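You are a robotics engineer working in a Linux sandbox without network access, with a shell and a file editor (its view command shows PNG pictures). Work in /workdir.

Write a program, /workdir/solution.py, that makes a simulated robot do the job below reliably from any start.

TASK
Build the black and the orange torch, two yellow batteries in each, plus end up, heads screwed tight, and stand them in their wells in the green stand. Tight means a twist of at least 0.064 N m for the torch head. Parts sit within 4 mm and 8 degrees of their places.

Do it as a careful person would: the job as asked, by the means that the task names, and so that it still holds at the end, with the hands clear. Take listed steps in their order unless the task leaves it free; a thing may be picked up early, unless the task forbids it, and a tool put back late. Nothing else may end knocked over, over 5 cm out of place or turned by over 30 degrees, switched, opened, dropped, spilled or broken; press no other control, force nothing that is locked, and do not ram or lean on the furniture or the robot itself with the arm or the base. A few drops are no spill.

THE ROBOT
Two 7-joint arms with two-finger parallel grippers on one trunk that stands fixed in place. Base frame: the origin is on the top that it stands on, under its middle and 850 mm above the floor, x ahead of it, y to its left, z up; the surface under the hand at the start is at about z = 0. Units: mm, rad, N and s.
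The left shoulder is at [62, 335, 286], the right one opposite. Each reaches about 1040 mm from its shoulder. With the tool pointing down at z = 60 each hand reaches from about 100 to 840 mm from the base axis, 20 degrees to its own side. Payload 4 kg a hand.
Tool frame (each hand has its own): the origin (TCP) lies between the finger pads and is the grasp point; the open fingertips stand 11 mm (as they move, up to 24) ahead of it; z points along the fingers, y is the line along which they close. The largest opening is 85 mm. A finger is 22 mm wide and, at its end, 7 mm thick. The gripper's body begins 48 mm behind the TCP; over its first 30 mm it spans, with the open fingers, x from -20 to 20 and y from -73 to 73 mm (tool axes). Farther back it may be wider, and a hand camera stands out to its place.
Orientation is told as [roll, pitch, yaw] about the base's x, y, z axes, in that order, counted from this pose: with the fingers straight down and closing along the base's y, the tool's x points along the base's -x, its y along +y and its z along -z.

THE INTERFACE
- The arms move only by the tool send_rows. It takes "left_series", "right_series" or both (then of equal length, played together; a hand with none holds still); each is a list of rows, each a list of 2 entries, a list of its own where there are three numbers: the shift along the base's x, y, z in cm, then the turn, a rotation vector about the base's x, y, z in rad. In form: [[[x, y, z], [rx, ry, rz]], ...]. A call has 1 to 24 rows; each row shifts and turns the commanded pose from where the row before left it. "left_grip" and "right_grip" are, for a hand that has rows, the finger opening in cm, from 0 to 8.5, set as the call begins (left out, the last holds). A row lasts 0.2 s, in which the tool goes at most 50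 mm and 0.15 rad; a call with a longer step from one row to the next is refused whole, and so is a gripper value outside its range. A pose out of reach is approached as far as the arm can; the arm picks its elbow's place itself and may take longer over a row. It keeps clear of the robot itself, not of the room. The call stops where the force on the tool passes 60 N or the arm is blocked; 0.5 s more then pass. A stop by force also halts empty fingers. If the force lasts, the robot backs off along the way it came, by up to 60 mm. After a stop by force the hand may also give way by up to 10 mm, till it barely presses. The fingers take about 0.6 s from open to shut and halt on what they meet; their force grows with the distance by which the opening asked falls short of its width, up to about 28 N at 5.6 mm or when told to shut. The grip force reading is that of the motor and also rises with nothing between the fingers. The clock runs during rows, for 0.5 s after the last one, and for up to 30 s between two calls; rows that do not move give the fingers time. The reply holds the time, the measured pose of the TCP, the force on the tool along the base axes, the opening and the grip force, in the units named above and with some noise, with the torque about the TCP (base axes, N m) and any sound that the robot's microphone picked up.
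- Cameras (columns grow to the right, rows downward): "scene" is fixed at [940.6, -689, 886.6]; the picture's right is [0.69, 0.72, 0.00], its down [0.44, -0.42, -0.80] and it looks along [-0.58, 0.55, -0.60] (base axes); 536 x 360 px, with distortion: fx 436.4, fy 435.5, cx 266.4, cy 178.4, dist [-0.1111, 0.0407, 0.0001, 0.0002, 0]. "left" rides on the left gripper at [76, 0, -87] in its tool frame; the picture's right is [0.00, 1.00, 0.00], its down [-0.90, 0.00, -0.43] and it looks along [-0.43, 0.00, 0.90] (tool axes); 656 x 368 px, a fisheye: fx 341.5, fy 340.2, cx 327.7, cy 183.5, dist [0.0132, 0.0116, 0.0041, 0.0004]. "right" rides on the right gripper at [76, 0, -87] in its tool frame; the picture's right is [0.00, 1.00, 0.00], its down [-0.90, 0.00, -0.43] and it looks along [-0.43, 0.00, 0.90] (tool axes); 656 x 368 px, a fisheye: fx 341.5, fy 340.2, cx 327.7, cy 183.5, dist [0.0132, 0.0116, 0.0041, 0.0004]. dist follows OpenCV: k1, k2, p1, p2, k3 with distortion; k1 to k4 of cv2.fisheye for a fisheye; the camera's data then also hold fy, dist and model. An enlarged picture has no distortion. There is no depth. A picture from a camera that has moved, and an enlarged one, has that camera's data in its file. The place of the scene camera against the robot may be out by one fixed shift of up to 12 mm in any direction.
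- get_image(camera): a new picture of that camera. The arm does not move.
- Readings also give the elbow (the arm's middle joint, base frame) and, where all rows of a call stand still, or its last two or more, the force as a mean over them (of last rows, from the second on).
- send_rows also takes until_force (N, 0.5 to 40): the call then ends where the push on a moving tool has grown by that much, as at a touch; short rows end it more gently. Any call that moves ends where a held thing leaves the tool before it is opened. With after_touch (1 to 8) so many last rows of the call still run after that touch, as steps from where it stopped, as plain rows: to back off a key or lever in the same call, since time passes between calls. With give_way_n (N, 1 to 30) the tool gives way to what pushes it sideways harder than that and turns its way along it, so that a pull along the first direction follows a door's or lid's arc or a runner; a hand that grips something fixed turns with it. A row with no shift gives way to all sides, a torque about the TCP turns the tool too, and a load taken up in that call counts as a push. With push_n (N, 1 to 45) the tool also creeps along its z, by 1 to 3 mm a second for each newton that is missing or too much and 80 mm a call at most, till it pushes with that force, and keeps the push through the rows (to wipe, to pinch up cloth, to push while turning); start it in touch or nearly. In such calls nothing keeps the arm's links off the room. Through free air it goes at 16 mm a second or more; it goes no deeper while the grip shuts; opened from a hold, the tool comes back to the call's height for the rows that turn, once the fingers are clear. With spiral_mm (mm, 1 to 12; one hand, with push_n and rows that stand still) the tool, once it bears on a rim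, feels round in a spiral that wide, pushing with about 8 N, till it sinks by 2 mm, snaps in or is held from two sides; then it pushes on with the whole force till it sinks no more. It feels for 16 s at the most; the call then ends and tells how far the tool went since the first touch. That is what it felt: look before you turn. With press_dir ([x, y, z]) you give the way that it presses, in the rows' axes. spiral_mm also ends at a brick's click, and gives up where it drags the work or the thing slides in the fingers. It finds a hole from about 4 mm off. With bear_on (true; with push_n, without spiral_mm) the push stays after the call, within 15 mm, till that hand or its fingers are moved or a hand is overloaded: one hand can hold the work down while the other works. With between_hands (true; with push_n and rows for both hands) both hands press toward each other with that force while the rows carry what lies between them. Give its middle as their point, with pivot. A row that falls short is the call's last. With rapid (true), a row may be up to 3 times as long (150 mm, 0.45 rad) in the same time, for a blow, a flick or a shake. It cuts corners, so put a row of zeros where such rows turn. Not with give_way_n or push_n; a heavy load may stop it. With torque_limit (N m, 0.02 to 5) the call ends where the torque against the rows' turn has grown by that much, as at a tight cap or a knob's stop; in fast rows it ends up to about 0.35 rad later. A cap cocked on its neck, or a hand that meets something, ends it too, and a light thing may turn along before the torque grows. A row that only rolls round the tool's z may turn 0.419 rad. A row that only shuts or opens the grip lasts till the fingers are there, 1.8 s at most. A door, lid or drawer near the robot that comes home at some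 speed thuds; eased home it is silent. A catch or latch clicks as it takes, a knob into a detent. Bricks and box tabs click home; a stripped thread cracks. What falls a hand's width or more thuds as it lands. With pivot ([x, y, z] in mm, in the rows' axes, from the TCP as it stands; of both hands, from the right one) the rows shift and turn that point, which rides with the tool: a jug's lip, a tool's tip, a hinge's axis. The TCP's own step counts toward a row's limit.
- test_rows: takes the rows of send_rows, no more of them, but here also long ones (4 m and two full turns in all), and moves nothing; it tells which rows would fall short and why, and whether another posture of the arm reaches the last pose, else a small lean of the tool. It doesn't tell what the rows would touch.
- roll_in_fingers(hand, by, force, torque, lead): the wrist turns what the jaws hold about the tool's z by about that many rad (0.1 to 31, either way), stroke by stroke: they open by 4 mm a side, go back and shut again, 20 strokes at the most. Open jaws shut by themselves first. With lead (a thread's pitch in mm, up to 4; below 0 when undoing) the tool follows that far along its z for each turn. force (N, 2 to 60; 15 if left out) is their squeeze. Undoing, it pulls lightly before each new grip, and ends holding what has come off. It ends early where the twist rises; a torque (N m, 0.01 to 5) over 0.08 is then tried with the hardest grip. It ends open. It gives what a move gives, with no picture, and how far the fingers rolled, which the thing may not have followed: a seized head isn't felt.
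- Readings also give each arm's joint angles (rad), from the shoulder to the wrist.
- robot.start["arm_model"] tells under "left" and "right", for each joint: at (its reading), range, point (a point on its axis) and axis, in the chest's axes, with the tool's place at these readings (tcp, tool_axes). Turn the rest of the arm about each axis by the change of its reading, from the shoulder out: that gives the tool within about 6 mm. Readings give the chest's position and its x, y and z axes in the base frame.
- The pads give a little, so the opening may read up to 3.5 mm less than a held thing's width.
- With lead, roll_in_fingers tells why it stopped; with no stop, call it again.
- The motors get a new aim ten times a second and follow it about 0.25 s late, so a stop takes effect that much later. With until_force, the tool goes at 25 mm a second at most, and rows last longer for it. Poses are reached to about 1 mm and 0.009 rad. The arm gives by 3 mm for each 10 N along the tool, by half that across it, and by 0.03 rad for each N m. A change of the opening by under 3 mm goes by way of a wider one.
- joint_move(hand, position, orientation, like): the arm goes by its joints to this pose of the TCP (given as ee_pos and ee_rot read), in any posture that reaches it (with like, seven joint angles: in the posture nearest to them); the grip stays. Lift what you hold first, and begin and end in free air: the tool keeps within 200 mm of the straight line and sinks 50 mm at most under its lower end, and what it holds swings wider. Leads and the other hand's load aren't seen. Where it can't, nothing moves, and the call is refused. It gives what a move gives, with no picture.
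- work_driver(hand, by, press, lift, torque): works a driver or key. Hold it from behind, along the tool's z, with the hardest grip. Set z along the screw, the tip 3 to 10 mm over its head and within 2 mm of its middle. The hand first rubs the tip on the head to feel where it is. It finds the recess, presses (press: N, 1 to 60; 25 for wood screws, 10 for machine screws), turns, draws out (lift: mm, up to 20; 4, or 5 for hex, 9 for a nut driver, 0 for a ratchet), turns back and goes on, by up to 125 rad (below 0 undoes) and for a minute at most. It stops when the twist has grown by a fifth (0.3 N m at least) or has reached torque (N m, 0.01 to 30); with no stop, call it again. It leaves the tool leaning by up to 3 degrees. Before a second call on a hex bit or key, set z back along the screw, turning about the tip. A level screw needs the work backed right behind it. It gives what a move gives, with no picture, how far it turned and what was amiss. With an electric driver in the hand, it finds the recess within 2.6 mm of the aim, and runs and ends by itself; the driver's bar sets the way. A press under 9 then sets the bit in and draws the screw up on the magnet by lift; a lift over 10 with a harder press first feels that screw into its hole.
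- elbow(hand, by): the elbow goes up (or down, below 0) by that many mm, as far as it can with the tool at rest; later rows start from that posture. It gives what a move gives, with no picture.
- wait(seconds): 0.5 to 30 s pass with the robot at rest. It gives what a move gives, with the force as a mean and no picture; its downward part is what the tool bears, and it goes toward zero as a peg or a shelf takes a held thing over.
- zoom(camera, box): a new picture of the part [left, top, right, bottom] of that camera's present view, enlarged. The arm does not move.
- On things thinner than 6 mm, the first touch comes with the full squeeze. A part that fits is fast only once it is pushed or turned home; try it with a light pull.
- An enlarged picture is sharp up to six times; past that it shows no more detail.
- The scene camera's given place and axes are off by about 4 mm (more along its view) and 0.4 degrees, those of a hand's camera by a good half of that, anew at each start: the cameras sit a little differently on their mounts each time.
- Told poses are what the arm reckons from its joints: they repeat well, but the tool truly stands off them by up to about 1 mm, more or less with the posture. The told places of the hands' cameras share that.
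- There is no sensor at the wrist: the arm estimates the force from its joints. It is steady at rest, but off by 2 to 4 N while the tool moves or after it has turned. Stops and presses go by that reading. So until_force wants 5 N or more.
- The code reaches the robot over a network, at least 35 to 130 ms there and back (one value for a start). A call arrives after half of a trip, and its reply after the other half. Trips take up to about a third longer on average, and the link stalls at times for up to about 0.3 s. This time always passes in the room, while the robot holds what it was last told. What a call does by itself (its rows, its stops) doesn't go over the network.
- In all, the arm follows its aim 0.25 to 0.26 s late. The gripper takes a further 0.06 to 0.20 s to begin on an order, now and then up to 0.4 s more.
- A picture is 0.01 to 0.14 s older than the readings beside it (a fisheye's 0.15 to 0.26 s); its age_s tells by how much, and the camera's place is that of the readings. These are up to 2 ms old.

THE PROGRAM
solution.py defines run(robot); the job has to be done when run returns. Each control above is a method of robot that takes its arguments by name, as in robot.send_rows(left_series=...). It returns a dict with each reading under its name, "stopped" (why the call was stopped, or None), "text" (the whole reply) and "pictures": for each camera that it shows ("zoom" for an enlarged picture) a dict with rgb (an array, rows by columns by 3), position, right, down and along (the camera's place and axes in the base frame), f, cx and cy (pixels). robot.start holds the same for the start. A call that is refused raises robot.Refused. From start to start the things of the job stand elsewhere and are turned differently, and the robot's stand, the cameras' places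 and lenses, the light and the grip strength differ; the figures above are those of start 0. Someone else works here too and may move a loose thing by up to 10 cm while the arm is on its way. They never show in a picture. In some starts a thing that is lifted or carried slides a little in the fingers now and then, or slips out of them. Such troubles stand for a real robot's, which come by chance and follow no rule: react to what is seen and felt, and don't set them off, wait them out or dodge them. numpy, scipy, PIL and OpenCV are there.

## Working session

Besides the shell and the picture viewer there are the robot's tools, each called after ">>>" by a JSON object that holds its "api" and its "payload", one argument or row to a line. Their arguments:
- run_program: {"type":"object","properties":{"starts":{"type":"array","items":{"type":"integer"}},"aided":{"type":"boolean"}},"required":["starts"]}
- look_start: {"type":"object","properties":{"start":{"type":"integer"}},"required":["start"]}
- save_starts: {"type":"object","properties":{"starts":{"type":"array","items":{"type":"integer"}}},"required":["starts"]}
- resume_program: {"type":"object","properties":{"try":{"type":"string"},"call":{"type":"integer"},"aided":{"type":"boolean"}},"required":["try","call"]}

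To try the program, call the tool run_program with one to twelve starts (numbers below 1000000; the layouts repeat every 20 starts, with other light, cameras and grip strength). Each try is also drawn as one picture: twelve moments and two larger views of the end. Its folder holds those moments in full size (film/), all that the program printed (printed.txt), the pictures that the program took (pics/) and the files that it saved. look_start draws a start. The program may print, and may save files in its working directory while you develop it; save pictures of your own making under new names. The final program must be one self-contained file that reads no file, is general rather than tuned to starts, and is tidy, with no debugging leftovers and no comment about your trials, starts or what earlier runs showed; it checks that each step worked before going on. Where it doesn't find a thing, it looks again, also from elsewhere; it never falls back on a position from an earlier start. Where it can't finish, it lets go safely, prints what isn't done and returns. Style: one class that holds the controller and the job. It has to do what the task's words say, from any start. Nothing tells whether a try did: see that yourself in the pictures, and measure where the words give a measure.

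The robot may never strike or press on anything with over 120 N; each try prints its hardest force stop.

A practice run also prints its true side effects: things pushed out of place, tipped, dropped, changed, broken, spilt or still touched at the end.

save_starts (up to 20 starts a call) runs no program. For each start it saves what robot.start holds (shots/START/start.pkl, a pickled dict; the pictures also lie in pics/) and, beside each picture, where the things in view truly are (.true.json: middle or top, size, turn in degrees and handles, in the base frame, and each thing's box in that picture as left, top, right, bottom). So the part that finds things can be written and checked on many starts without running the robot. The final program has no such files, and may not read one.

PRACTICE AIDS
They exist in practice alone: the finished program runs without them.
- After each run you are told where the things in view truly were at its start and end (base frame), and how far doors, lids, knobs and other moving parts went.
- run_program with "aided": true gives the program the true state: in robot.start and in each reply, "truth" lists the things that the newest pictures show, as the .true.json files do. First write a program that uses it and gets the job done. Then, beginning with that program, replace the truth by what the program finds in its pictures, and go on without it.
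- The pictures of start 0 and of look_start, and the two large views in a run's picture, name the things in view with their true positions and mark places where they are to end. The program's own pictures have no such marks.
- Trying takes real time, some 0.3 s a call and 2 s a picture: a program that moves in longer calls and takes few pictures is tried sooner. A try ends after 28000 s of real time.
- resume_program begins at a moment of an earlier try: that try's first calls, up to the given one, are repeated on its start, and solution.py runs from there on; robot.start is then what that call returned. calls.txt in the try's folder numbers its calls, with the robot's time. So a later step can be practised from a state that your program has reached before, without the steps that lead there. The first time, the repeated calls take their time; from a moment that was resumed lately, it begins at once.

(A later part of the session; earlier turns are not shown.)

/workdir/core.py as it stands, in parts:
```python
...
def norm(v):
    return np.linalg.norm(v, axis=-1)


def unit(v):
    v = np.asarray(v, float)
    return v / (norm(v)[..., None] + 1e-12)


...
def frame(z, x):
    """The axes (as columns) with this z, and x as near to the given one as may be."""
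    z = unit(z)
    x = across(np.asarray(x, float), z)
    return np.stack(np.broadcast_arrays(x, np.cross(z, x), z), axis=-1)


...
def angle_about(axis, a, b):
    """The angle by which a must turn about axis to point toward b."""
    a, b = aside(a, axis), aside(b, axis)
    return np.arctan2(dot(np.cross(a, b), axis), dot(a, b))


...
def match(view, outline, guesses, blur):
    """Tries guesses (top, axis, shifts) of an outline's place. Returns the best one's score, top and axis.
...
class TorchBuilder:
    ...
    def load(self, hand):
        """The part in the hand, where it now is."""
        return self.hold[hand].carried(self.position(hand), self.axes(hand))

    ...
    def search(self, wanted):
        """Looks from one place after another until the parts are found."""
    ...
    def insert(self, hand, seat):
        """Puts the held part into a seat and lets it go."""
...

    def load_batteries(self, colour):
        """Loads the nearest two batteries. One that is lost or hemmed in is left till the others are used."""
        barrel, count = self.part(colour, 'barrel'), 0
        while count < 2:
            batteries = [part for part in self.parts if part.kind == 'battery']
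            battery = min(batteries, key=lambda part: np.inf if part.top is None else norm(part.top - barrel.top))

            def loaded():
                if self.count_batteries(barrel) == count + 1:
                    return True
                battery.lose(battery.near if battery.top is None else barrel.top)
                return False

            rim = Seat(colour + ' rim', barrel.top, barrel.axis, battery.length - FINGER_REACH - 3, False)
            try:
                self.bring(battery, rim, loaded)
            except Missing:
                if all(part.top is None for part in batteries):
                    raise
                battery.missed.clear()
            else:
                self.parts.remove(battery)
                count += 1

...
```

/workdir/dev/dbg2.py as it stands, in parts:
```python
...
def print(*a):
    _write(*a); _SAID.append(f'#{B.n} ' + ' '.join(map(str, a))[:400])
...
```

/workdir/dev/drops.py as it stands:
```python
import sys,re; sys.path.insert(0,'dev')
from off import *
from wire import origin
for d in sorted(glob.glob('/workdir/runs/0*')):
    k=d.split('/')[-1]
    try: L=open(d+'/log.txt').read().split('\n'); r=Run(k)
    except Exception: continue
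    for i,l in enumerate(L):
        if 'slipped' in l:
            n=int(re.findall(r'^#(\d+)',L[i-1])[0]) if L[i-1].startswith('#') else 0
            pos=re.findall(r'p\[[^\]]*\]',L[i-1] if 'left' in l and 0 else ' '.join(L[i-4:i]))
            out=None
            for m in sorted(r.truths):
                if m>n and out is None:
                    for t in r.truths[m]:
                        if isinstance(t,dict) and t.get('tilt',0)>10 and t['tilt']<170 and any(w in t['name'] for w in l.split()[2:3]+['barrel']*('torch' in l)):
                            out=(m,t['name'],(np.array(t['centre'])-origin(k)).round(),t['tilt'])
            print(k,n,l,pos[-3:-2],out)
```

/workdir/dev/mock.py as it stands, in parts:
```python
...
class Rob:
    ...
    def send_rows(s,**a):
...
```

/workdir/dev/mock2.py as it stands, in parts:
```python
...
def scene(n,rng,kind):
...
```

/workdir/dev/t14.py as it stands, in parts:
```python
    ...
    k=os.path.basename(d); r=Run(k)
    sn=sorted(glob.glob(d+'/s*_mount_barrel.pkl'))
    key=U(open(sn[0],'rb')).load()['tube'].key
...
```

View /tmp/chk.png

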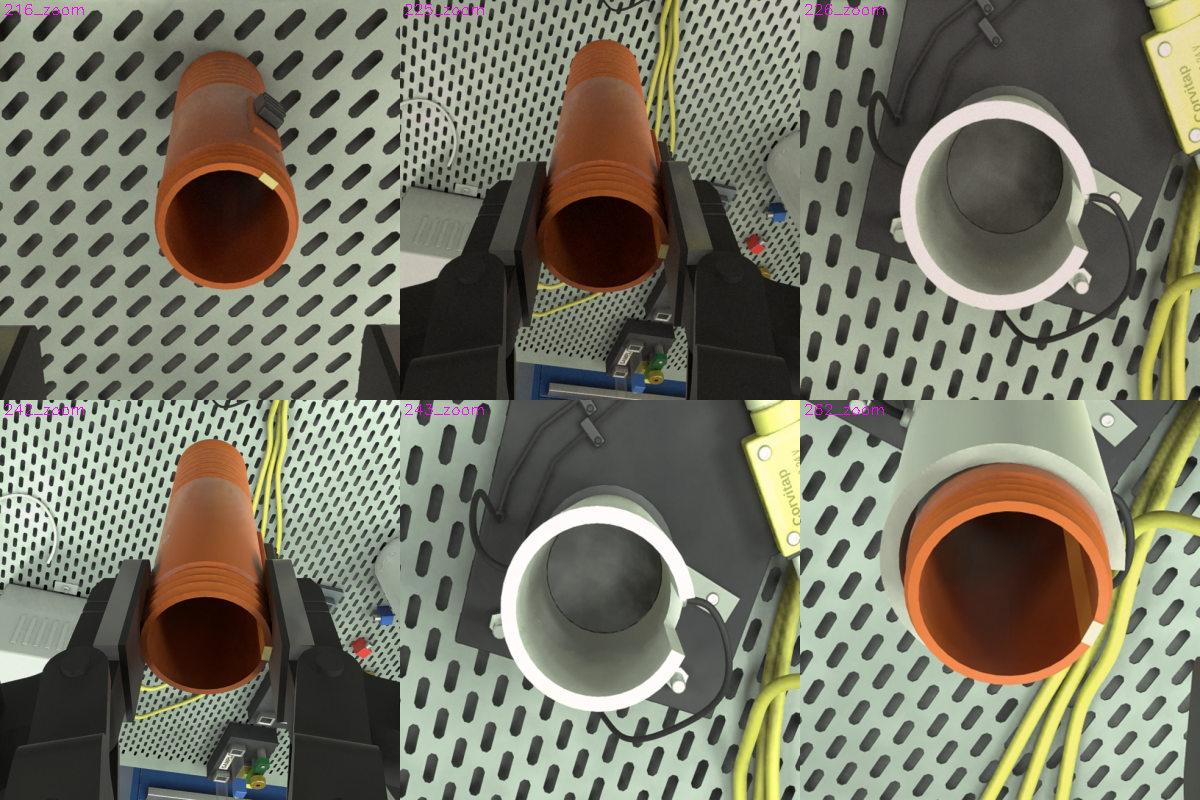

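```bash
cd /workdir && cat > solution.py <<'E'
def run(robot):
    s = robot.start
    for k in ('right_ee_pos', 'right_ee_rot', 'right_wrist_force', 'right_moment', 'stopped'):
        print(k, s.get(k))
    print([x for x in s['text'].split('\n') if not x.startswith(('clock', 'left', 'right', 'chest'))])
E
```

```text
(no output)
```

>>> {"api": "resume_program", "payload": {
  "try": "runs/032_start162",
  "call": 196
}}

```text
start 162: the program ran to its end; ended at 310 s after 0 calls; force stops 0; side effects: tw barrel is still touched; picture: runs/033_start162/film.png
truly, at the start (base frame, mm): torch barrel middle [388.0, 120.0, 162.0], turned -81.0 degrees; long life battery middle [209.0, -205.0, 25.0], turned 78.0 degrees; long life battery middle [401.0, -267.0, 25.0], turned -93.0 degrees; torch barrel middle [228.0, -124.0, 61.0], turned 7.0 degrees; long life battery middle [29.0, -126.0, 25.0], turned 64.0 degrees; long life battery middle [285.0, 50.0, 25.0], turned 89.0 degrees; torch head middle [373.0, 27.0, 51.0], turned -90.0 degrees; torch head middle [273.0, -277.0, 15.0], turned -61.0 degrees; black torch switch middle [370.0, 115.0, 181.0], slid to -0.0 (shut 0.0, open 7.0); optical fibre middle [422.0, 124.0, 97.0]; optical fibre middle [358.0, 159.0, 106.0]; sprung fixture plate middle [374.0, 95.0, 57.0], slid to -0.0 (shut 0.0, open 4.0); banana plug middle [498.0, 9.0, 6.0], turned -62.0 degrees; optical fibre middle [399.0, -102.0, 60.0]; black test lead middle [635.0, -44.0, 8.0]; torch head middle [550.0, -458.0, 135.0], turned -82.0 degrees
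truly, at the end (base frame, mm): torch barrel middle [445.0, -334.0, 67.0], turned -149.0 degrees; long life battery middle [444.0, -335.0, 97.0], turned 35.0 degrees; long life battery middle [401.0, -267.0, 25.0], turned -93.0 degrees; torch barrel middle [396.0, 107.0, 267.0], turned -81.0 degrees; long life battery middle [29.0, -126.0, 25.0], turned 64.0 degrees; long life battery middle [444.0, -335.0, 47.0], turned 37.0 degrees; torch head middle [445.0, -334.0, 133.0], turned 128.0 degrees; torch head middle [273.0, -277.0, 15.0], turned -61.0 degrees; orange torch switch middle [378.0, 102.0, 286.0], slid to -0.0 (shut 0.0, open 7.0); optical fibre middle [422.0, 124.0, 97.0]; optical fibre middle [358.0, 159.0, 106.0]; sprung fixture plate middle [374.0, 95.0, 57.0], slid to -0.0 (shut 0.0, open 4.0); acrylic post middle [145.0, 464.0, 39.0], turned -90.0 degrees; optical fibre middle [399.0, -102.0, 60.0]; limit switch roller lever middle [343.0, -35.0, 26.0], turned to -0.0 degrees (shut 0.0, open 9.0); acrylic post middle [145.0, 416.0, 39.0], turned -90.0 degrees
truly, parts that move: black torch switch slides from 0 (shut) to 7 (open) mm: -0 at the start, -0 to -0 on the way, -0 at the end; sprung fixture plate slides from 0 (shut) to 4 (open) mm: -0 at the start, -0 to -0 on the way, -0 at the end; limit switch roller lever turns from 0 (shut) to 9 (open) degrees: -0 at the start, -0 to -0 on the way, -0 at the end; orange torch switch slides from 0 (shut) to 7 (open) mm: 0 at the start, 0 to 0 on the way, -0 at the end; tester contact slider slides from 0 (shut) to 30 (open) mm: 30 at the start, 30 to 30 on the way, 30 at the end; battery test button slides from 0 (shut) to 3 (open) mm: -0 at the start, -0 to -0 on the way, -0 at the end
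right_ee_pos [400.8, 99.2, 328.2]
right_ee_rot [0.035, -0.131, 1.864]
right_wrist_force [0.3, 0.2, 0.9]
right_moment [-0.07, 0.06, 0.0]
stopped stopped in row 4 (right hand): the force on the tool changed by as much as was asked; the commanded pose now lies on the row's line, as far along as the tool got
["stopped in row 4 (right hand): the force on the tool changed by as much as was asked; the commanded pose now lies on the row's line, as far along as the tool got"]
```

>>> {"api": "resume_program", "payload": {
  "try": "runs/032_start162",
  "call": 200
}}

```text
start 162: the program ran to its end; ended at 336 s after 0 calls; force stops 0; side effects: tw barrel is still touched; picture: runs/034_start162/film.png
truly, at the start (base frame, mm): torch barrel middle [388.0, 120.0, 162.0], turned -81.0 degrees; long life battery middle [209.0, -205.0, 25.0], turned 78.0 degrees; long life battery middle [401.0, -267.0, 25.0], turned -93.0 degrees; torch barrel middle [228.0, -124.0, 61.0], turned 7.0 degrees; long life battery middle [29.0, -126.0, 25.0], turned 64.0 degrees; long life battery middle [285.0, 50.0, 25.0], turned 89.0 degrees; torch head middle [373.0, 27.0, 51.0], turned -90.0 degrees; torch head middle [273.0, -277.0, 15.0], turned -61.0 degrees; black torch switch middle [370.0, 115.0, 181.0], slid to -0.0 (shut 0.0, open 7.0); optical fibre middle [422.0, 124.0, 97.0]; optical fibre middle [358.0, 159.0, 106.0]; sprung fixture plate middle [374.0, 95.0, 57.0], slid to -0.0 (shut 0.0, open 4.0); banana plug middle [498.0, 9.0, 6.0], turned -62.0 degrees; optical fibre middle [399.0, -102.0, 60.0]; black test lead middle [635.0, -44.0, 8.0]; torch head middle [550.0, -458.0, 135.0], turned -82.0 degrees
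truly, at the end (base frame, mm): torch barrel middle [445.0, -334.0, 67.0], turned -149.0 degrees; long life battery middle [401.0, -267.0, 25.0], turned -93.0 degrees; torch barrel middle [390.0, 118.0, 189.0], turned -86.0 degrees; long life battery middle [29.0, -126.0, 25.0], turned 64.0 degrees; torch head middle [445.0, -334.0, 133.0], turned 128.0 degrees; torch head middle [273.0, -277.0, 15.0], turned -61.0 degrees; optical fibre middle [422.0, 124.0, 97.0]; optical fibre middle [358.0, 159.0, 106.0]; sprung fixture plate middle [374.0, 95.0, 57.0], slid to -0.0 (shut 0.0, open 4.0); limit switch roller lever middle [343.0, -35.0, 26.0], turned to -0.0 degrees (shut 0.0, open 9.0); optical fibre middle [399.0, -102.0, 60.0]; banana plug middle [498.0, 9.0, 6.0], turned -62.0 degrees; acrylic post middle [145.0, 464.0, 39.0], turned -90.0 degrees; acrylic post middle [145.0, 416.0, 39.0], turned -90.0 degrees; post holder middle [145.0, 440.0, 10.0], turned -90.0 degrees; black test lead middle [635.0, -44.0, 8.0]
truly, parts that move: black torch switch slides from 0 (shut) to 7 (open) mm: -0 at the start, -0 to -0 on the way, -0 at the end; sprung fixture plate slides from 0 (shut) to 4 (open) mm: -0 at the start, -0 to 0.2 on the way, -0 at the end; orange torch switch slides from 0 (shut) to 7 (open) mm: -0 at the start, -0 to 7 on the way, 7 at the end; limit switch roller lever turns from 0 (shut) to 9 (open) degrees: -0 at the start, -0 to -0 on the way, -0 at the end
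right_ee_pos [395.9, 111.7, 249.5]
right_ee_rot [0.046, -0.146, 1.857]
right_wrist_force [0.2, -0.8, 1.6]
right_moment [0.0, -0.01, -0.03]
stopped stopped in row 4 (right hand): the force on the tool changed by as much as was asked; the commanded pose now lies on the row's line, as far along as the tool got
["stopped in row 4 (right hand): the force on the tool changed by as much as was asked; the commanded pose now lies on the row's line, as far along as the tool got"]
```

>>> {"api": "resume_program", "payload": {
  "try": "runs/032_start162",
  "call": 197
}}

```text
start 162: the program ran to its end; ended at 331 s after 0 calls; force stops 0; side effects: tw barrel is still touched; picture: runs/035_start162/film.png
truly, at the start (base frame, mm): torch barrel middle [388.0, 120.0, 162.0], turned -81.0 degrees; long life battery middle [209.0, -205.0, 25.0], turned 78.0 degrees; long life battery middle [401.0, -267.0, 25.0], turned -93.0 degrees; torch barrel middle [228.0, -124.0, 61.0], turned 7.0 degrees; long life battery middle [29.0, -126.0, 25.0], turned 64.0 degrees; long life battery middle [285.0, 50.0, 25.0], turned 89.0 degrees; torch head middle [373.0, 27.0, 51.0], turned -90.0 degrees; torch head middle [273.0, -277.0, 15.0], turned -61.0 degrees; black torch switch middle [370.0, 115.0, 181.0], slid to -0.0 (shut 0.0, open 7.0); optical fibre middle [422.0, 124.0, 97.0]; optical fibre middle [358.0, 159.0, 106.0]; sprung fixture plate middle [374.0, 95.0, 57.0], slid to -0.0 (shut 0.0, open 4.0); banana plug middle [498.0, 9.0, 6.0], turned -62.0 degrees; optical fibre middle [399.0, -102.0, 60.0]; black test lead middle [635.0, -44.0, 8.0]; torch head middle [550.0, -458.0, 135.0], turned -82.0 degrees
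truly, at the end (base frame, mm): torch barrel middle [445.0, -334.0, 67.0], turned -149.0 degrees; long life battery middle [401.0, -267.0, 25.0], turned -93.0 degrees; torch barrel middle [391.0, 117.0, 202.0], turned -86.0 degrees; long life battery middle [29.0, -126.0, 25.0], turned 64.0 degrees; torch head middle [445.0, -334.0, 133.0], turned 128.0 degrees; torch head middle [273.0, -277.0, 15.0], turned -61.0 degrees; orange torch switch middle [374.0, 114.0, 221.0], slid to -0.0 (shut 0.0, open 7.0); optical fibre middle [422.0, 124.0, 97.0]; optical fibre middle [358.0, 159.0, 106.0]; sprung fixture plate middle [374.0, 95.0, 57.0], slid to 0.2 (shut 0.0, open 4.0); limit switch roller lever middle [343.0, -35.0, 26.0], turned to -0.0 degrees (shut 0.0, open 9.0); optical fibre middle [399.0, -102.0, 60.0]; banana plug middle [498.0, 9.0, 6.0], turned -62.0 degrees; acrylic post middle [145.0, 464.0, 39.0], turned -90.0 degrees; acrylic post middle [145.0, 416.0, 39.0], turned -90.0 degrees; post holder middle [145.0, 440.0, 10.0], turned -90.0 degrees
truly, parts that move: black torch switch slides from 0 (shut) to 7 (open) mm: -0 at the start, -0 to -0 on the way, -0 at the end; sprung fixture plate slides from 0 (shut) to 4 (open) mm: -0 at the start, -0 to 0.2 on the way, 0.2 at the end; orange torch switch slides from 0 (shut) to 7 (open) mm: -0 at the start, -0 to -0 on the way, -0 at the end; limit switch roller lever turns from 0 (shut) to 9 (open) degrees: -0 at the start, -0 to -0 on the way, -0 at the end
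right_ee_pos [396.9, 110.8, 262.4]
right_ee_rot [0.047, -0.147, 1.855]
right_wrist_force [0.1, -0.4, 7.7]
right_moment [-0.31, 0.07, 0.08]
stopped None
['the right tool went since the first touch: [-4.0, 11.6, -65.9]']
```

```bash
cd /workdir && cp final_031.py solution.py && cat > /tmp/st.py <<'E'
import glob,re,collections
res=collections.defaultdict(list)
for d in sorted(glob.glob('runs/02[2-7]_start*')+glob.glob('runs/03[12]_start*')):
    L=[l.split() for l in open(d+'/calls.txt') if l[0].isdigit()]
    if len(L)<150: continue
    t=[float(l[1]) for l in L]; k=[l[3] for l in L]
    rolls=[i for i in range(len(k)) if k[i]=='roll_in_fingers']
    long=[(i+1,round(t[i]-t[i-1])) for i in range(1,len(k)) if k[i]=='send_rows' and t[i]-t[i-1]>5.7]
    s=int(d.split('start')[1])
    if long: res[s%20].append(f"{s}(r{rolls[0]+1 if rolls else 0}):"+','.join(f'{a}/{b}s' for a,b in long))
    else: res[s%20].append(f"{s}-")
for l in sorted(res): print(l,'  '.join(res[l]))
E
python3 /tmp/st.py; ls runs/02[2-7]_start*/log.txt 2>/dev/null | wc -l
```

```text
0 80(r170):212/10s  100(r178):120/21s,245/6s  120(r172):100/7s,124/11s,214/13s,295/9s  140(r170):209/13s  160(r191):34/6s,39/6s,100/8s,232/9s,234/22s,289/12s
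1 81(r160):206/8s  101-  121-  141(r150):72/20s,98/7s,223/8s,276/17s  161(r151):79/9s,172/17s
2 82(r161):271/17s,272/12s  102(r160):147/17s,202/10s,204/22s,228/8s,253/9s,278/6s,279/17s  122(r174):288/17s  142(r172):81/10s,119/11s,214/19s,216/6s,221/12s  162(r155):197/21s,201/8s
3 83-  103(r0):105/7s,150/17s,151/17s,152/17s,218/8s,223/6s,239/14s,263/6s,286/7s,302/6s,306/7s  123(r146):187/8s,296/6s  143(r157):84/9s,197/14s  163(r160):203/14s
4 84-  104(r148):74/20s,196/13s,221/12s  124-  144(r147):74/8s
5 85(r149):253/21s  105(r164):237/10s,260/13s  125(r158):212/10s,235/13s,261/7s  145(r154):207/11s,232/10s,257/10s
6 86(r170):91/10s,112/9s,157/17s,158/17s,301/17s  106(r157):201/11s,224/11s,247/8s  126(r160):105/14s,200/10s,225/12s,255/17s,256/13s  146(r153):100/9s,197/11s,248/10s
7 87(r165):209/17s,211/17s,213/17s  107-  127(r151):100/20s,196/11s  147(r159):85/7s,108/8s,201/10s,230/10s
8 88(r168):111/17s,112/9s  108(r218):141/11s,167/7s,290/8s  128(r152):223/7s,310/10s  148(r152):75/6s,140/17s,220/13s,246/21s
9 89(r163):86/9s,151/17s,326/9s  109(r164):211/10s,241/9s  129(r166):153/17s,214/10s,312/10s  149(r160):84/9s,208/10s
10 90(r167):80/7s  110-  110(r209):197/17s,260/11s  130-  150(r164):292/18s
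11 91-  111-  131(r162):402/10s,411/27s  151(r163):107/6s,276/10s
12 92(r160):86/8s,201/15s,254/7s  112(r250):383/9s,407/11s  112(r177):223/10s  132(r154):200/18s  152(r155):202/11s,323/8s
13 93-  113(r151):197/8s,199/12s,252/6s  133-  153(r152):195/19s,223/17s,224/9s,247/17s,248/7s,273/17s
14 94-  114(r157):266/7s,292/8s  134(r151):196/16s,253/6s  154(r158):81/9s,103/9s,143/17s,144/17s,201/10s
15 95(r159):103/7s,204/8s  115(r157):199/10s,247/7s  135(r157):80/9s,201/23s  155-
16 96(r153):197/9s  116(r168):117/7s  136(r150):248/11s,270/17s,271/17s  156-
17 97(r162):109/7s,242/8s,265/8s  117-  137-  157(r166):255/13s
18 98(r159):83/9s,146/17s,206/9s,262/6s  118(r159):104/7s,208/10s  138(r161):229/6s  158(r163):105/7s,207/11s
19 99(r152):97/7s,198/7s  119(r158):79/8s,101/15s,210/9s  139(r152):81/7s,289/7s  159(r156):201/8s
38
```

```bash
cd /workdir && cat > /tmp/st2.py <<'E'
import glob,re
for f in sorted(glob.glob('runs/02[2-7]_start*/log.txt')):
    L=open(f).read().split('\n'); out=[]; on=False; pend=None
    for l in L:
        m=re.match(r'#\d+ t\d+ +(\w+|=|>>) ?(.*)',l)
        if not m: continue
        w,r=m.groups()
        if w=='insert': on='seat tube' in r
        if w in('sits','pick','bring'): on=False
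        if not on: continue
        if w in('lower','turn_in'): pend=w
        elif w=='=' and pend: out.append(f'{pend[0]}{float(r):.0f}'); pend=None
        elif w=='feel_in': out.append('F')
        elif w=='>>' and 'first touch' in r: out.append(re.search(r'touch: (\[.*?\])',r).group(1))
    print(f.split('start')[1][:-8],' '.join(out),end=' | ')
E
python3 /tmp/st2.py; echo; f=$(ls runs/02[2-7]_start*/log.txt | tail -1); n=$(grep -n "insert.*seat tube" $f | head -1 | cut -d: -f1); sed -n "$n,+26p" $f | cut -c1-170
```

```text
80 l3 F [-7.1, 10.8, -75.3] l95 | 81 l53 F [-3.4, 6.0, -46.9] | 82 l97 | 83 l95 | 84 l93 | 85 l94 | 86 l93 | 87 l3 F [-0.2, 0.1, -0.5] l3 F [-0.5, -0.3, -0.1] l3 F [1.3, 1.3, 0.0] l4 l68 l68 l68 l68 l95 | 88 l96 | 89 l94 | 90 l93 | 91 l95 | 100 l95 | 101 l96 | 102 l1 F [-3.7, 8.9, -50.5] l54 F [0.0, 1.4, -0.2] | 103  | 92 l7 F [-3.7, 10.1, -74.8] l94 | 93 l95 | 94 l93 | 95 l53 F [-3.4, 5.6, -46.8] | 96 l2 F [-5.3, 7.6, -66.5] l96 | 97 l53 F [-1.3, 2.1, -14.7] l68 l68 l68 l68 l95 | 98 l53 F [-4.0, 6.5, -47.8] | 99 l54 F [-3.8, 5.6, -46.9] | 110 l1 F [-7.0, 8.1, -62.9] l95 | 112 l2 F [-6.2, 10.5, -74.1] l96 | 116 l95 | 117 l96 | 118 l8 F [-4.7, 11.0, -75.0] l95 | 119 l53 F [-4.1, 6.5, -47.5] | 120 l3 F [-6.1, 11.7, -76.9] l94 | 121 l69 l69 l95 | 122 l94 | 123 l2 F [-4.6, 7.8, -51.4] l94 | 124 l69 l69 l69 l69 l69 l69 l69 l69 l94 | 125 l52 F [-4.6, 6.2, -47.0] | 126 l2 F [-4.3, 8.2, -73.0] l95 | 127 l3 F [-3.7, 7.0, -67.8] l95 | 
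#185 t293   insert right <seat tube [391.67 164.98 208.5 ]>
#186 t296         send r n11 p[237.6, -53.2, 319.5] F[-0.6, 2.0, -0.1] w32.0 g36.8 e39 q[0.5, 0.2, -0.6, 1.7, 0.1, 1.4, 0.7]  
#187 t298         join r n0 p[237.5, -53.2, 319.3] F[-0.3, 0.2, -0.9] w32.0 g36.7 e8 q[1.0, 0.1, -0.1, 1.7, 0.0, 1.4, 0.8]  
#188 t301         send r n10 p[403.8, 145.9, 369.1] F[-2.3, 0.5, -1.3] w32.0 g36.0 e24 q[1.0, 0.4, -0.2, 1.2, 0.5, 1.3, 1.8]  
#188 t301    gauge right
#189 t301       fit orange barrel top [405.48 145.5  365.86] axis [ 0.06 -0.13  0.99] share 0.96 n 195
#189 t301     = True
#189 t301     hold <orange barrel [-0.14 -0.74  3.59] [-0.5  -0.01 -0.87]> [ 0.85 -0.21 -0.49]
#190 t301       fit tube top [389.03 166.63 208.85] axis [ 0.07 -0.12  0.99] share 0.91 n 81
#191 t302         send r n2 p[397.8, 148.7, 360.7] F[-2.7, 0.6, -1.9] w32.0 g36.4 e24 q  
#192 t303         send r n1 p[396.2, 152.1, 339.9] F[-1.6, 0.2, 1.0] w32.0 g37.0 e24 q  
#193 t304         send r n1 p[396.5, 151.7, 339.7] F[-1.6, 0.5, 0.1] w32.0 g36.6 e25 q  
#193 t304    lower right <seat tube [389.01 166.63 208.89]> 95.00
#194 t306         send r n24 p[396.3, 152.5, 330.3] F[0.1, -1.1, -0.3] w32.0 g36.5 e26 q[1.0, 0.5, -0.2, 1.3, 0.5, 1.2, 1.8] {'until_force': 5} STOP stopped in row 8 (rig
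#195 t307         send r n24 p[396.1, 152.4, 330.2] F[-0.4, -0.3, 1.4] w32.0 g36.8 e26 q[1.0, 0.5, -0.2, 1.3, 0.5, 1.2, 1.8] {'until_force': 5} STOP stopped in row 4 (rig
#195 t307     = 2.72
#195 t307    feel_in right <seat tube [389.01 166.63 208.89]>
#196 t318         send r n3 p[392.2, 159.1, 262.3] F[-0.7, 1.9, 0.6] w32.0 g36.4 e25 q {'push_n': 4, 'spiral_mm': 4} 
#196 t318         >> ['the right tool went since the first touch: [-3.7, 7.0, -67.8]']
#196 t318    lower right <seat tube [389.01 166.63 208.89]> 95.00
#197 t321         send r n13 p[391.0, 162.0, 238.7] F[-0.6, -1.5, -0.6] w32.0 g36.6 e25 q[1.1, 0.6, -0.1, 1.4, 0.6, 1.0, 1.6] {'until_force': 5} 
#197 t321     = 94.77
#198 t322         send r n1 p[391.4, 162.2, 238.3] F[0.1, -0.7, -0.2] w48.8 g0.1 e24 q {'right_grip': 4.9} 
#199 t323         send r n3 p[394.2, 157.1, 283.6] F[-1.2, 0.2, -1.7] w48.8 g0.0 e26 q  
#199 t323   sits <orange barrel [ 131.28 -225.96  122.  ] [-0. -0.  1.]> <seat tube [389.01 166.63 208.89]> 108.00
#199 t323    confirm <orange barrel [390.02 164.95 222.75] [ 0.07 -0.12  0.99]>
#200 t325         send r n5 p[411.8, 153.4, 310.7] F[0.4, -2.6, -0.6] w48.8 g0.1 e31 q[0.9, 0.7, -0.2, 0.8, 0.2, 1.6, 1.7]  
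```

```bash
cd /workdir && cat > /tmp/st3.py <<'E'
import glob,re,pickle,sys,numpy as np
sys.path.insert(0,'/workdir')
import core
from core import *
class U(pickle.Unpickler):
    def persistent_load(self,n): return getattr(core,n)
for f in sorted(glob.glob('runs/02[3-7]_start*/log.txt')):
    d=f[:-8]; s=int(d.split('start')[1])
    sn=sorted(glob.glob(d+'/s*_mount_barrel.pkl'))
    try: t=U(open(sn[-1],'rb')).load()['tube']
    except Exception as e: print(s,'?'); continue
    az=np.degrees(np.arctan2(t.key[1],t.key[0]))%360
    L=open(f).read(); i=L.rfind('mount_barrel orange'); j=L.find('load_batteries',i); S=L[i:j]
    vec=lambda x: np.array(x.split(),float)
    keys=[vec(k) for k in re.findall(r'key \[(.*?)\]',S)]
    holds=re.findall(r'hold <orange barrel \[(.*?)\] \[(.*?)\]> \[(.*?)\]',S)
    g=re.findall(r'= <grasp \w+ \[.*?\] z\[(.*?)\] x\[(.*?)\]',S)
    o=f'{s}: tube {az:.1f}'
    if keys and holds and g:
        ax=frame(vec(g[-1][0]),vec(g[-1][1])); k=ax.T@keys[-1]; h=holds[-1]
        o+=f' gauge-vs-pick {np.degrees(angle_about(unit(vec(h[1])),k,vec(h[2]))):.1f} keyxy {np.degrees(np.arctan2(vec(h[2])[1],vec(h[2])[0])):.0f}'
    print(o,end=' | ')
E
python3 /tmp/st3.py; echo; sed -n '/def gauge/,/def off_floor/p' final.py | sed -n 18,30p; sed -n '/def confirm/,/def count_batteries/p' final.py
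```

```text
100: tube 189.4 gauge-vs-pick -0.6 keyxy 97 | 101: tube 188.8 gauge-vs-pick -0.1 keyxy -25 | 102: tube 188.9 gauge-vs-pick -0.4 keyxy 130 | 103: tube 188.9 | 92: tube 188.9 gauge-vs-pick -0.3 keyxy 85 | 93: tube 188.7 gauge-vs-pick 0.0 keyxy -104 | 94: tube 188.9 gauge-vs-pick -0.6 keyxy -2 | 95: tube 188.9 gauge-vs-pick 0.4 keyxy 170 | 96: tube 189.2 gauge-vs-pick -0.0 keyxy -75 | 97: tube 188.6 gauge-vs-pick 0.2 keyxy -7 | 98: tube 188.9 gauge-vs-pick -1.2 keyxy 92 | 99: tube 188.9 gauge-vs-pick 0.1 keyxy -166 | 110: tube 189.0 gauge-vs-pick -0.0 keyxy -76 | 112: tube 189.0 gauge-vs-pick -0.2 keyxy 85 | 116: tube 189.3 gauge-vs-pick -0.2 keyxy -74 | 117: tube 189.0 gauge-vs-pick -1.3 keyxy -21 | 118: tube 189.0 gauge-vs-pick 0.0 keyxy 2 | 119: tube 188.9 gauge-vs-pick -0.6 keyxy 30 | 120: tube 189.0 gauge-vs-pick -1.1 keyxy 97 | 121: tube 188.9 gauge-vs-pick 0.3 keyxy -25 | 122: tube 189.5 gauge-vs-pick 0.0 keyxy 99 | 123: tube 188.9 gauge-vs-pick -0.6 keyxy 90 | 124: tube 189.0 gauge-vs-pick -0.1 keyxy -180 | 125: tube 188.9 gauge-vs-pick 0.0 keyxy -116 | 126: tube 189.6 gauge-vs-pick -0.0 keyxy -13 | 127: tube 189.5 gauge-vs-pick 0.6 keyxy -14 | 
        if found.share < 0.4:
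            return False
        part.top, part.axis = found.top, found.axis
        key = find_tab(view, part) if part.kind == 'barrel' else None
        if key is not None:
            part.key = unit(key + part.key) if part.key is not None and angle(key, part.key) < 0.07 else key
        self.hold[hand] = part.gripped(pivot, self.axes(hand))
        return True

    # Handling

    @staticmethod
    def off_floor(part, positions, axes, width):
    def confirm(self, part):
        """Looks, from up to three sides, whether a part that should sit in something does so."""
        directions = unit(part.axis + 0.45 * around(part.axis, 12))
        for _ in range(3):
            view = self.close_up(self.vantage(part.top, directions, 180), part.top, part.radius + 14)
            found = fit_standing(view, part.outline, part.top, part.axis, 7)
            if found.share > (0.55 if norm(found.top - part.top) < 4.5 else 0.75):
                part.top = found.top
                return True
            directions = directions[angle(directions, view['eye'] - part.top) > 0.5]
        return False

    def sits(self, part, seat, depth):
        """Whether the part is seen to sit in a seat, that deep."""
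        part.top, part.axis, part.sunk = seat.top + (part.length - depth) * seat.axis, seat.axis, depth
        if not self.confirm(part):
            part.lose()
        return part.top is not None

    def count_batteries(self, barrel):
```

```bash
cd /workdir && for s in 124 121; do f=$(ls runs/02[2-7]_start$s/log.txt); n=$(grep -n "insert.*seat tube" $f | head -1 | cut -d: -f1); sed -n "$n,+75p" $f | sed '/ sits /,$d' | grep -v "lower\| = \|join" | sed 's/ w3.*STOP stopped in/ STOP/; s/(right hand.*//; s/(left hand.*//; s/ w[0-9.]* g.*//; s/  */ /g; s/ t[0-9]* / /' | cut -c1-110 | tail -n +4 | awk 'NR<=24 || /n1[0-9]/'; echo; done
```

```text
#197 >> ['heard: thud']
#198 send r n1 p[248.8, 13.1, 327.9] F[-0.2, 0.3, 0.4]
#199 wait l n0 p[279.7, 579.4, 299.9] F[-0.8, 0.7, 1.3]
#199 wait r n0 p[248.8, 13.1, 327.9] F[-0.2, 0.5, 0.5]
the orange barrel slipped from the right hand

#187 send r n10 p[428.3, 140.6, 367.0] F[-2.9, 5.1, 0.7]
#188 gauge right
#189 fit orange barrel top [429.05 141.1 365.57] axis [ 0.07 -0.13 0.99] share 0.97 n 196
#189 hold <orange barrel [-0.67 0.35 1.2 ] [ 0. -0.01 -1. ]> [ 0.91 -0.42 0. ]
#190 fit tube top [390.97 165.05 208.62] axis [ 0.07 -0.12 0.99] share 0.94 n 140
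#191 send r n2 p[401.2, 146.3, 358.6] F[-0.7, 4.3, -0.5]
#192 send r n1 p[399.0, 149.4, 337.1] F[-1.2, 4.5, -0.8]
#193 send r n24 p[396.7, 154.2, 288.6] F[0.6, 0.6, 2.2]
#194 send r n24 p[395.2, 157.5, 262.7] F[-0.7, 0.0, 0.0] STOP row 16 
#195 send r n14 p[395.4, 157.5, 262.5] F[-0.2, 1.1, 1.4] STOP row 4 
#196 send r n14 p[395.7, 157.6, 262.3] F[0.5, -0.2, 1.2] STOP row 5 
#196 turn_in right <seat tube [390.97 165.05 208.63]> 95.00
#197 send r n1 p[395.7, 157.4, 264.8] F[0.7, -0.3, -1.3]
#198 send r n15 p[395.6, 157.4, 262.3] F[1.0, 0.6, 1.8] STOP row 3 
#199 send r n14 p[395.9, 157.3, 262.3] F[0.2, -0.5, 1.4] STOP row 4 
#200 send r n14 p[395.8, 157.3, 262.2] F[0.7, 0.9, 0.9] STOP row 4 
#201 send r n1 p[395.0, 157.2, 263.9] F[1.2, 1.3, -1.7]
#202 send r n14 p[394.1, 160.7, 236.4] F[-0.8, 1.0, 2.4]
#203 send r n1 p[394.2, 159.8, 236.4] F[0.1, -0.4, 0.5]
#204 send r n3 p[397.9, 154.7, 281.0] F[0.2, -0.8, -1.1]
```

```bash
cd /workdir && cat > solution.py <<'E'
import numpy as np
def run(robot):
    ax = np.array([0.07, -0.12, 0.99]); ax /= np.linalg.norm(ax)
    p0 = np.array(robot.start['right_ee_pos'])
    def show(tag, r):
        d = np.array(r['right_ee_pos']) - p0
        t = [(x.get('middle'), x.get('turn')) for x in robot.get_image(camera='right')['truth'] if 'barrel' in str(x.get('name', x)) and x['middle'][1] > 0]
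        print(tag, round(r['clock'], 1), 'depth', round(2 - d @ ax, 1), 'lat', (d - ax * (d @ ax)).round(1), r['right_wrist_force'], t, [x for x in r['text'].split('\n') if 'touch' in x or 'felt' in x][:1])
    show('up', robot.send_rows(right_series=[[(ax * 1.7).tolist(), [0, 0, 0]]] * 2))
    show('spiral', robot.send_rows(right_series=[[[0, 0, 0], [0, 0, 0]]] * 3, push_n=4, spiral_mm=4, press_dir=(-ax).tolist()))
E
python3 - <<'E'
import json,glob
print(json.load(open(glob.glob('/workdir/shots/0/pics/*scene.true.json')[0]))[:1] if glob.glob('/workdir/shots/0/pics/*scene.true.json') else glob.glob('/workdir/shots/0/*'))
E
```

```text
Traceback (most recent call last):
  File "<stdin>", line 2, in <module>
KeyError: slice(None, 1, None)
```

>>> {"api": "resume_program", "payload": {
  "try": "runs/032_start162",
  "call": 196,
  "aided": true
}}

```text
start 162: the program crashed; ended at 312 s after 2 calls; force stops 0; side effects: tw barrel is still touched; picture: runs/036_start162/film.png
truly, at the start (base frame, mm): torch barrel middle [388.0, 120.0, 162.0], turned -81.0 degrees; long life battery middle [209.0, -205.0, 25.0], turned 78.0 degrees; long life battery middle [401.0, -267.0, 25.0], turned -93.0 degrees; torch barrel middle [228.0, -124.0, 61.0], turned 7.0 degrees; long life battery middle [29.0, -126.0, 25.0], turned 64.0 degrees; long life battery middle [285.0, 50.0, 25.0], turned 89.0 degrees; torch head middle [373.0, 27.0, 51.0], turned -90.0 degrees; torch head middle [273.0, -277.0, 15.0], turned -61.0 degrees; black torch switch middle [370.0, 115.0, 181.0], slid to -0.0 (shut 0.0, open 7.0); optical fibre middle [422.0, 124.0, 97.0]; optical fibre middle [358.0, 159.0, 106.0]; sprung fixture plate middle [374.0, 95.0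, 57.0], slid to -0.0 (shut 0.0, open 4.0); banana plug middle [498.0, 9.0, 6.0], turned -62.0 degrees; optical fibre middle [399.0, -102.0, 60.0]; black test lead middle [635.0, -44.0, 8.0]; torch head middle [550.0, -458.0, 135.0], turned -82.0 degrees
truly, at the end (base frame, mm): torch barrel middle [445.0, -334.0, 67.0], turned -149.0 degrees; long life battery middle [401.0, -267.0, 25.0], turned -93.0 degrees; torch barrel middle [399.0, 102.0, 300.0], turned -81.0 degrees; long life battery middle [29.0, -126.0, 25.0], turned 64.0 degrees; torch head middle [445.0, -334.0, 133.0], turned 128.0 degrees; torch head middle [273.0, -277.0, 15.0], turned -61.0 degrees; orange torch switch middle [381.0, 97.0, 319.0], slid to -0.0 (shut 0.0, open 7.0); optical fibre middle [422.0, 124.0, 97.0]; optical fibre middle [358.0, 159.0, 106.0]; sprung fixture plate middle [374.0, 95.0, 57.0], slid to -0.0 (shut 0.0, open 4.0); acrylic post middle [145.0, 464.0, 39.0], turned -90.0 degrees; acrylic post middle [145.0, 416.0, 39.0], turned -90.0 degrees; post holder middle [145.0, 440.0, 10.0], turned -90.0 degrees; optical fibre middle [399.0, -102.0, 60.0]; limit switch roller lever middle [343.0, -35.0, 26.0], turned to -0.0 degrees (shut 0.0, open 9.0); banana plug middle [498.0, 9.0, 6.0], turned -62.0 degrees
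truly, parts that move: black torch switch slides from 0 (shut) to 7 (open) mm: -0 at the start, -0 to -0 on the way, -0 at the end; sprung fixture plate slides from 0 (shut) to 4 (open) mm: -0 at the start, -0 to -0 on the way, -0 at the end; orange torch switch slides from 0 (shut) to 7 (open) mm: -0 at the start, -0 to -0 on the way, -0 at the end; limit switch roller lever turns from 0 (shut) to 9 (open) degrees: -0 at the start, -0 to -0 on the way, -0 at the end
Traceback (most recent call last):
  File "solution.py", line 9, in run
    show('up', robot.send_rows(right_series=[[(ax * 1.7).tolist(), [0, 0, 0]]] * 2))
    ~~~~^^^^^^^^^^^^^^^^^^^^^^^^^^^^^^^^^^^^^^^^^^^^^^^^^^^^^^^^^^^^^^^^^^^^^^^^^^^^
  File "solution.py", line 7, in show
    t = [(x.get('middle'), x.get('turn')) for x in robot.get_image(camera='right')['truth'] if 'barrel' in str(x.get('name', x)) and x['middle'][1] > 0]
                                                                                                                                     ~^^^^^^^^^^
KeyError: 'middle'
```

```bash
cd /workdir && cp final_031.py solution.py && python3 - <<'E'
import json,glob
d=json.load(open(glob.glob('/workdir/shots/0/pics/*left.true.json')[0]))
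print(type(d), list(d)[:5] if isinstance(d,dict) else '')
v=d[list(d)[0]] if isinstance(d,dict) else d
print(str(v)[:500])
E
grep -n "truth" dev/*.py | cut -c1-200 | head -6; cat dev/r0.py
```

```text
<class 'dict'> ['time_s', 'things']
0.0
dev/dbg2.py:44:        if 'truth' in r and control in ('zoom', 'get_image'):
dev/dbg2.py:45:            self.truths[self.n] = r['truth']
dev/dbg2.py:65:        d = {k: v for k, v in self.__dict__.items() if k not in ('robot', 'views', 'truths')}
dev/dbg2.py:101:    Dev.views = {}; Dev.truths = {}
dev/dbg2.py:109:    pickle.dump((B.views, B.truths, FITS), open('views.pkl', 'wb'))
dev/drops.py:13:            for m in sorted(r.truths):
def run(robot):
    b = begin(robot)
    try:
        b.work()
    except Exception:
        print(traceback.format_exc())
    finish()
```

```bash
cd /workdir && python3 - <<'E'
import json,glob
d=json.load(open(glob.glob('/workdir/shots/0/pics/*left.true.json')[0]))
for t in d['things']:
    if 'barrel' in str(t) or 'torch switch' in str(t): print(str(t)[:420])
E
sed -n 10,18p dev/drops.py
```

```text
{'name': 'torch barrel', 'centre': [338.0, 270.0, 162.0], 'size': [33.0, 34.0, 122.0], 'yaw': -81.0, 'tilt': 8, 'foot_top_z': [99.0, 226.0], 'box': [522, 82, 574, 146]}
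{'name': 'torch barrel', 'centre': [287.0, -124.0, 61.0], 'size': [33.0, 34.0, 122.0], 'yaw': -67.0, 'tilt': 0, 'foot_top_z': [0.0, 122.0], 'box': [98, 24, 177, 68]}
{'name': 'black torch switch', 'centre': [320.0, 265.0, 181.0], 'handles': [[319.0, 265.0, 181.0]], 'moves': 'slides', 'axis': [0.07, -0.12, 0.99], 'now': -0.0, 'shut_open': [0.0, 7.0], 'box': [526, 80, 541, 90]}
{'name': 'blue torch switch', 'centre': [481.0, -310.0, 87.0], 'handles': [[479.0, -311.0, 87.0]], 'moves': 'slides', 'axis': [0.0, 0.0, 1.0], 'now': 0.0, 'shut_open': [0.0, 7.0], 'box': [50, 195, 59, 203]}
            n=int(re.findall(r'^#(\d+)',L[i-1])[0]) if L[i-1].startswith('#') else 0
            pos=re.findall(r'p\[[^\]]*\]',L[i-1] if 'left' in l and 0 else ' '.join(L[i-4:i]))
            out=None
            for m in sorted(r.truths):
                if m>n and out is None:
                    for t in r.truths[m]:
                        if isinstance(t,dict) and t.get('tilt',0)>10 and t['tilt']<170 and any(w in t['name'] for w in l.split()[2:3]+['barrel']*('torch' in l)):
                            out=(m,t['name'],(np.array(t['centre'])-origin(k)).round(),t['tilt'])
            print(k,n,l,pos[-3:-2],out)
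```

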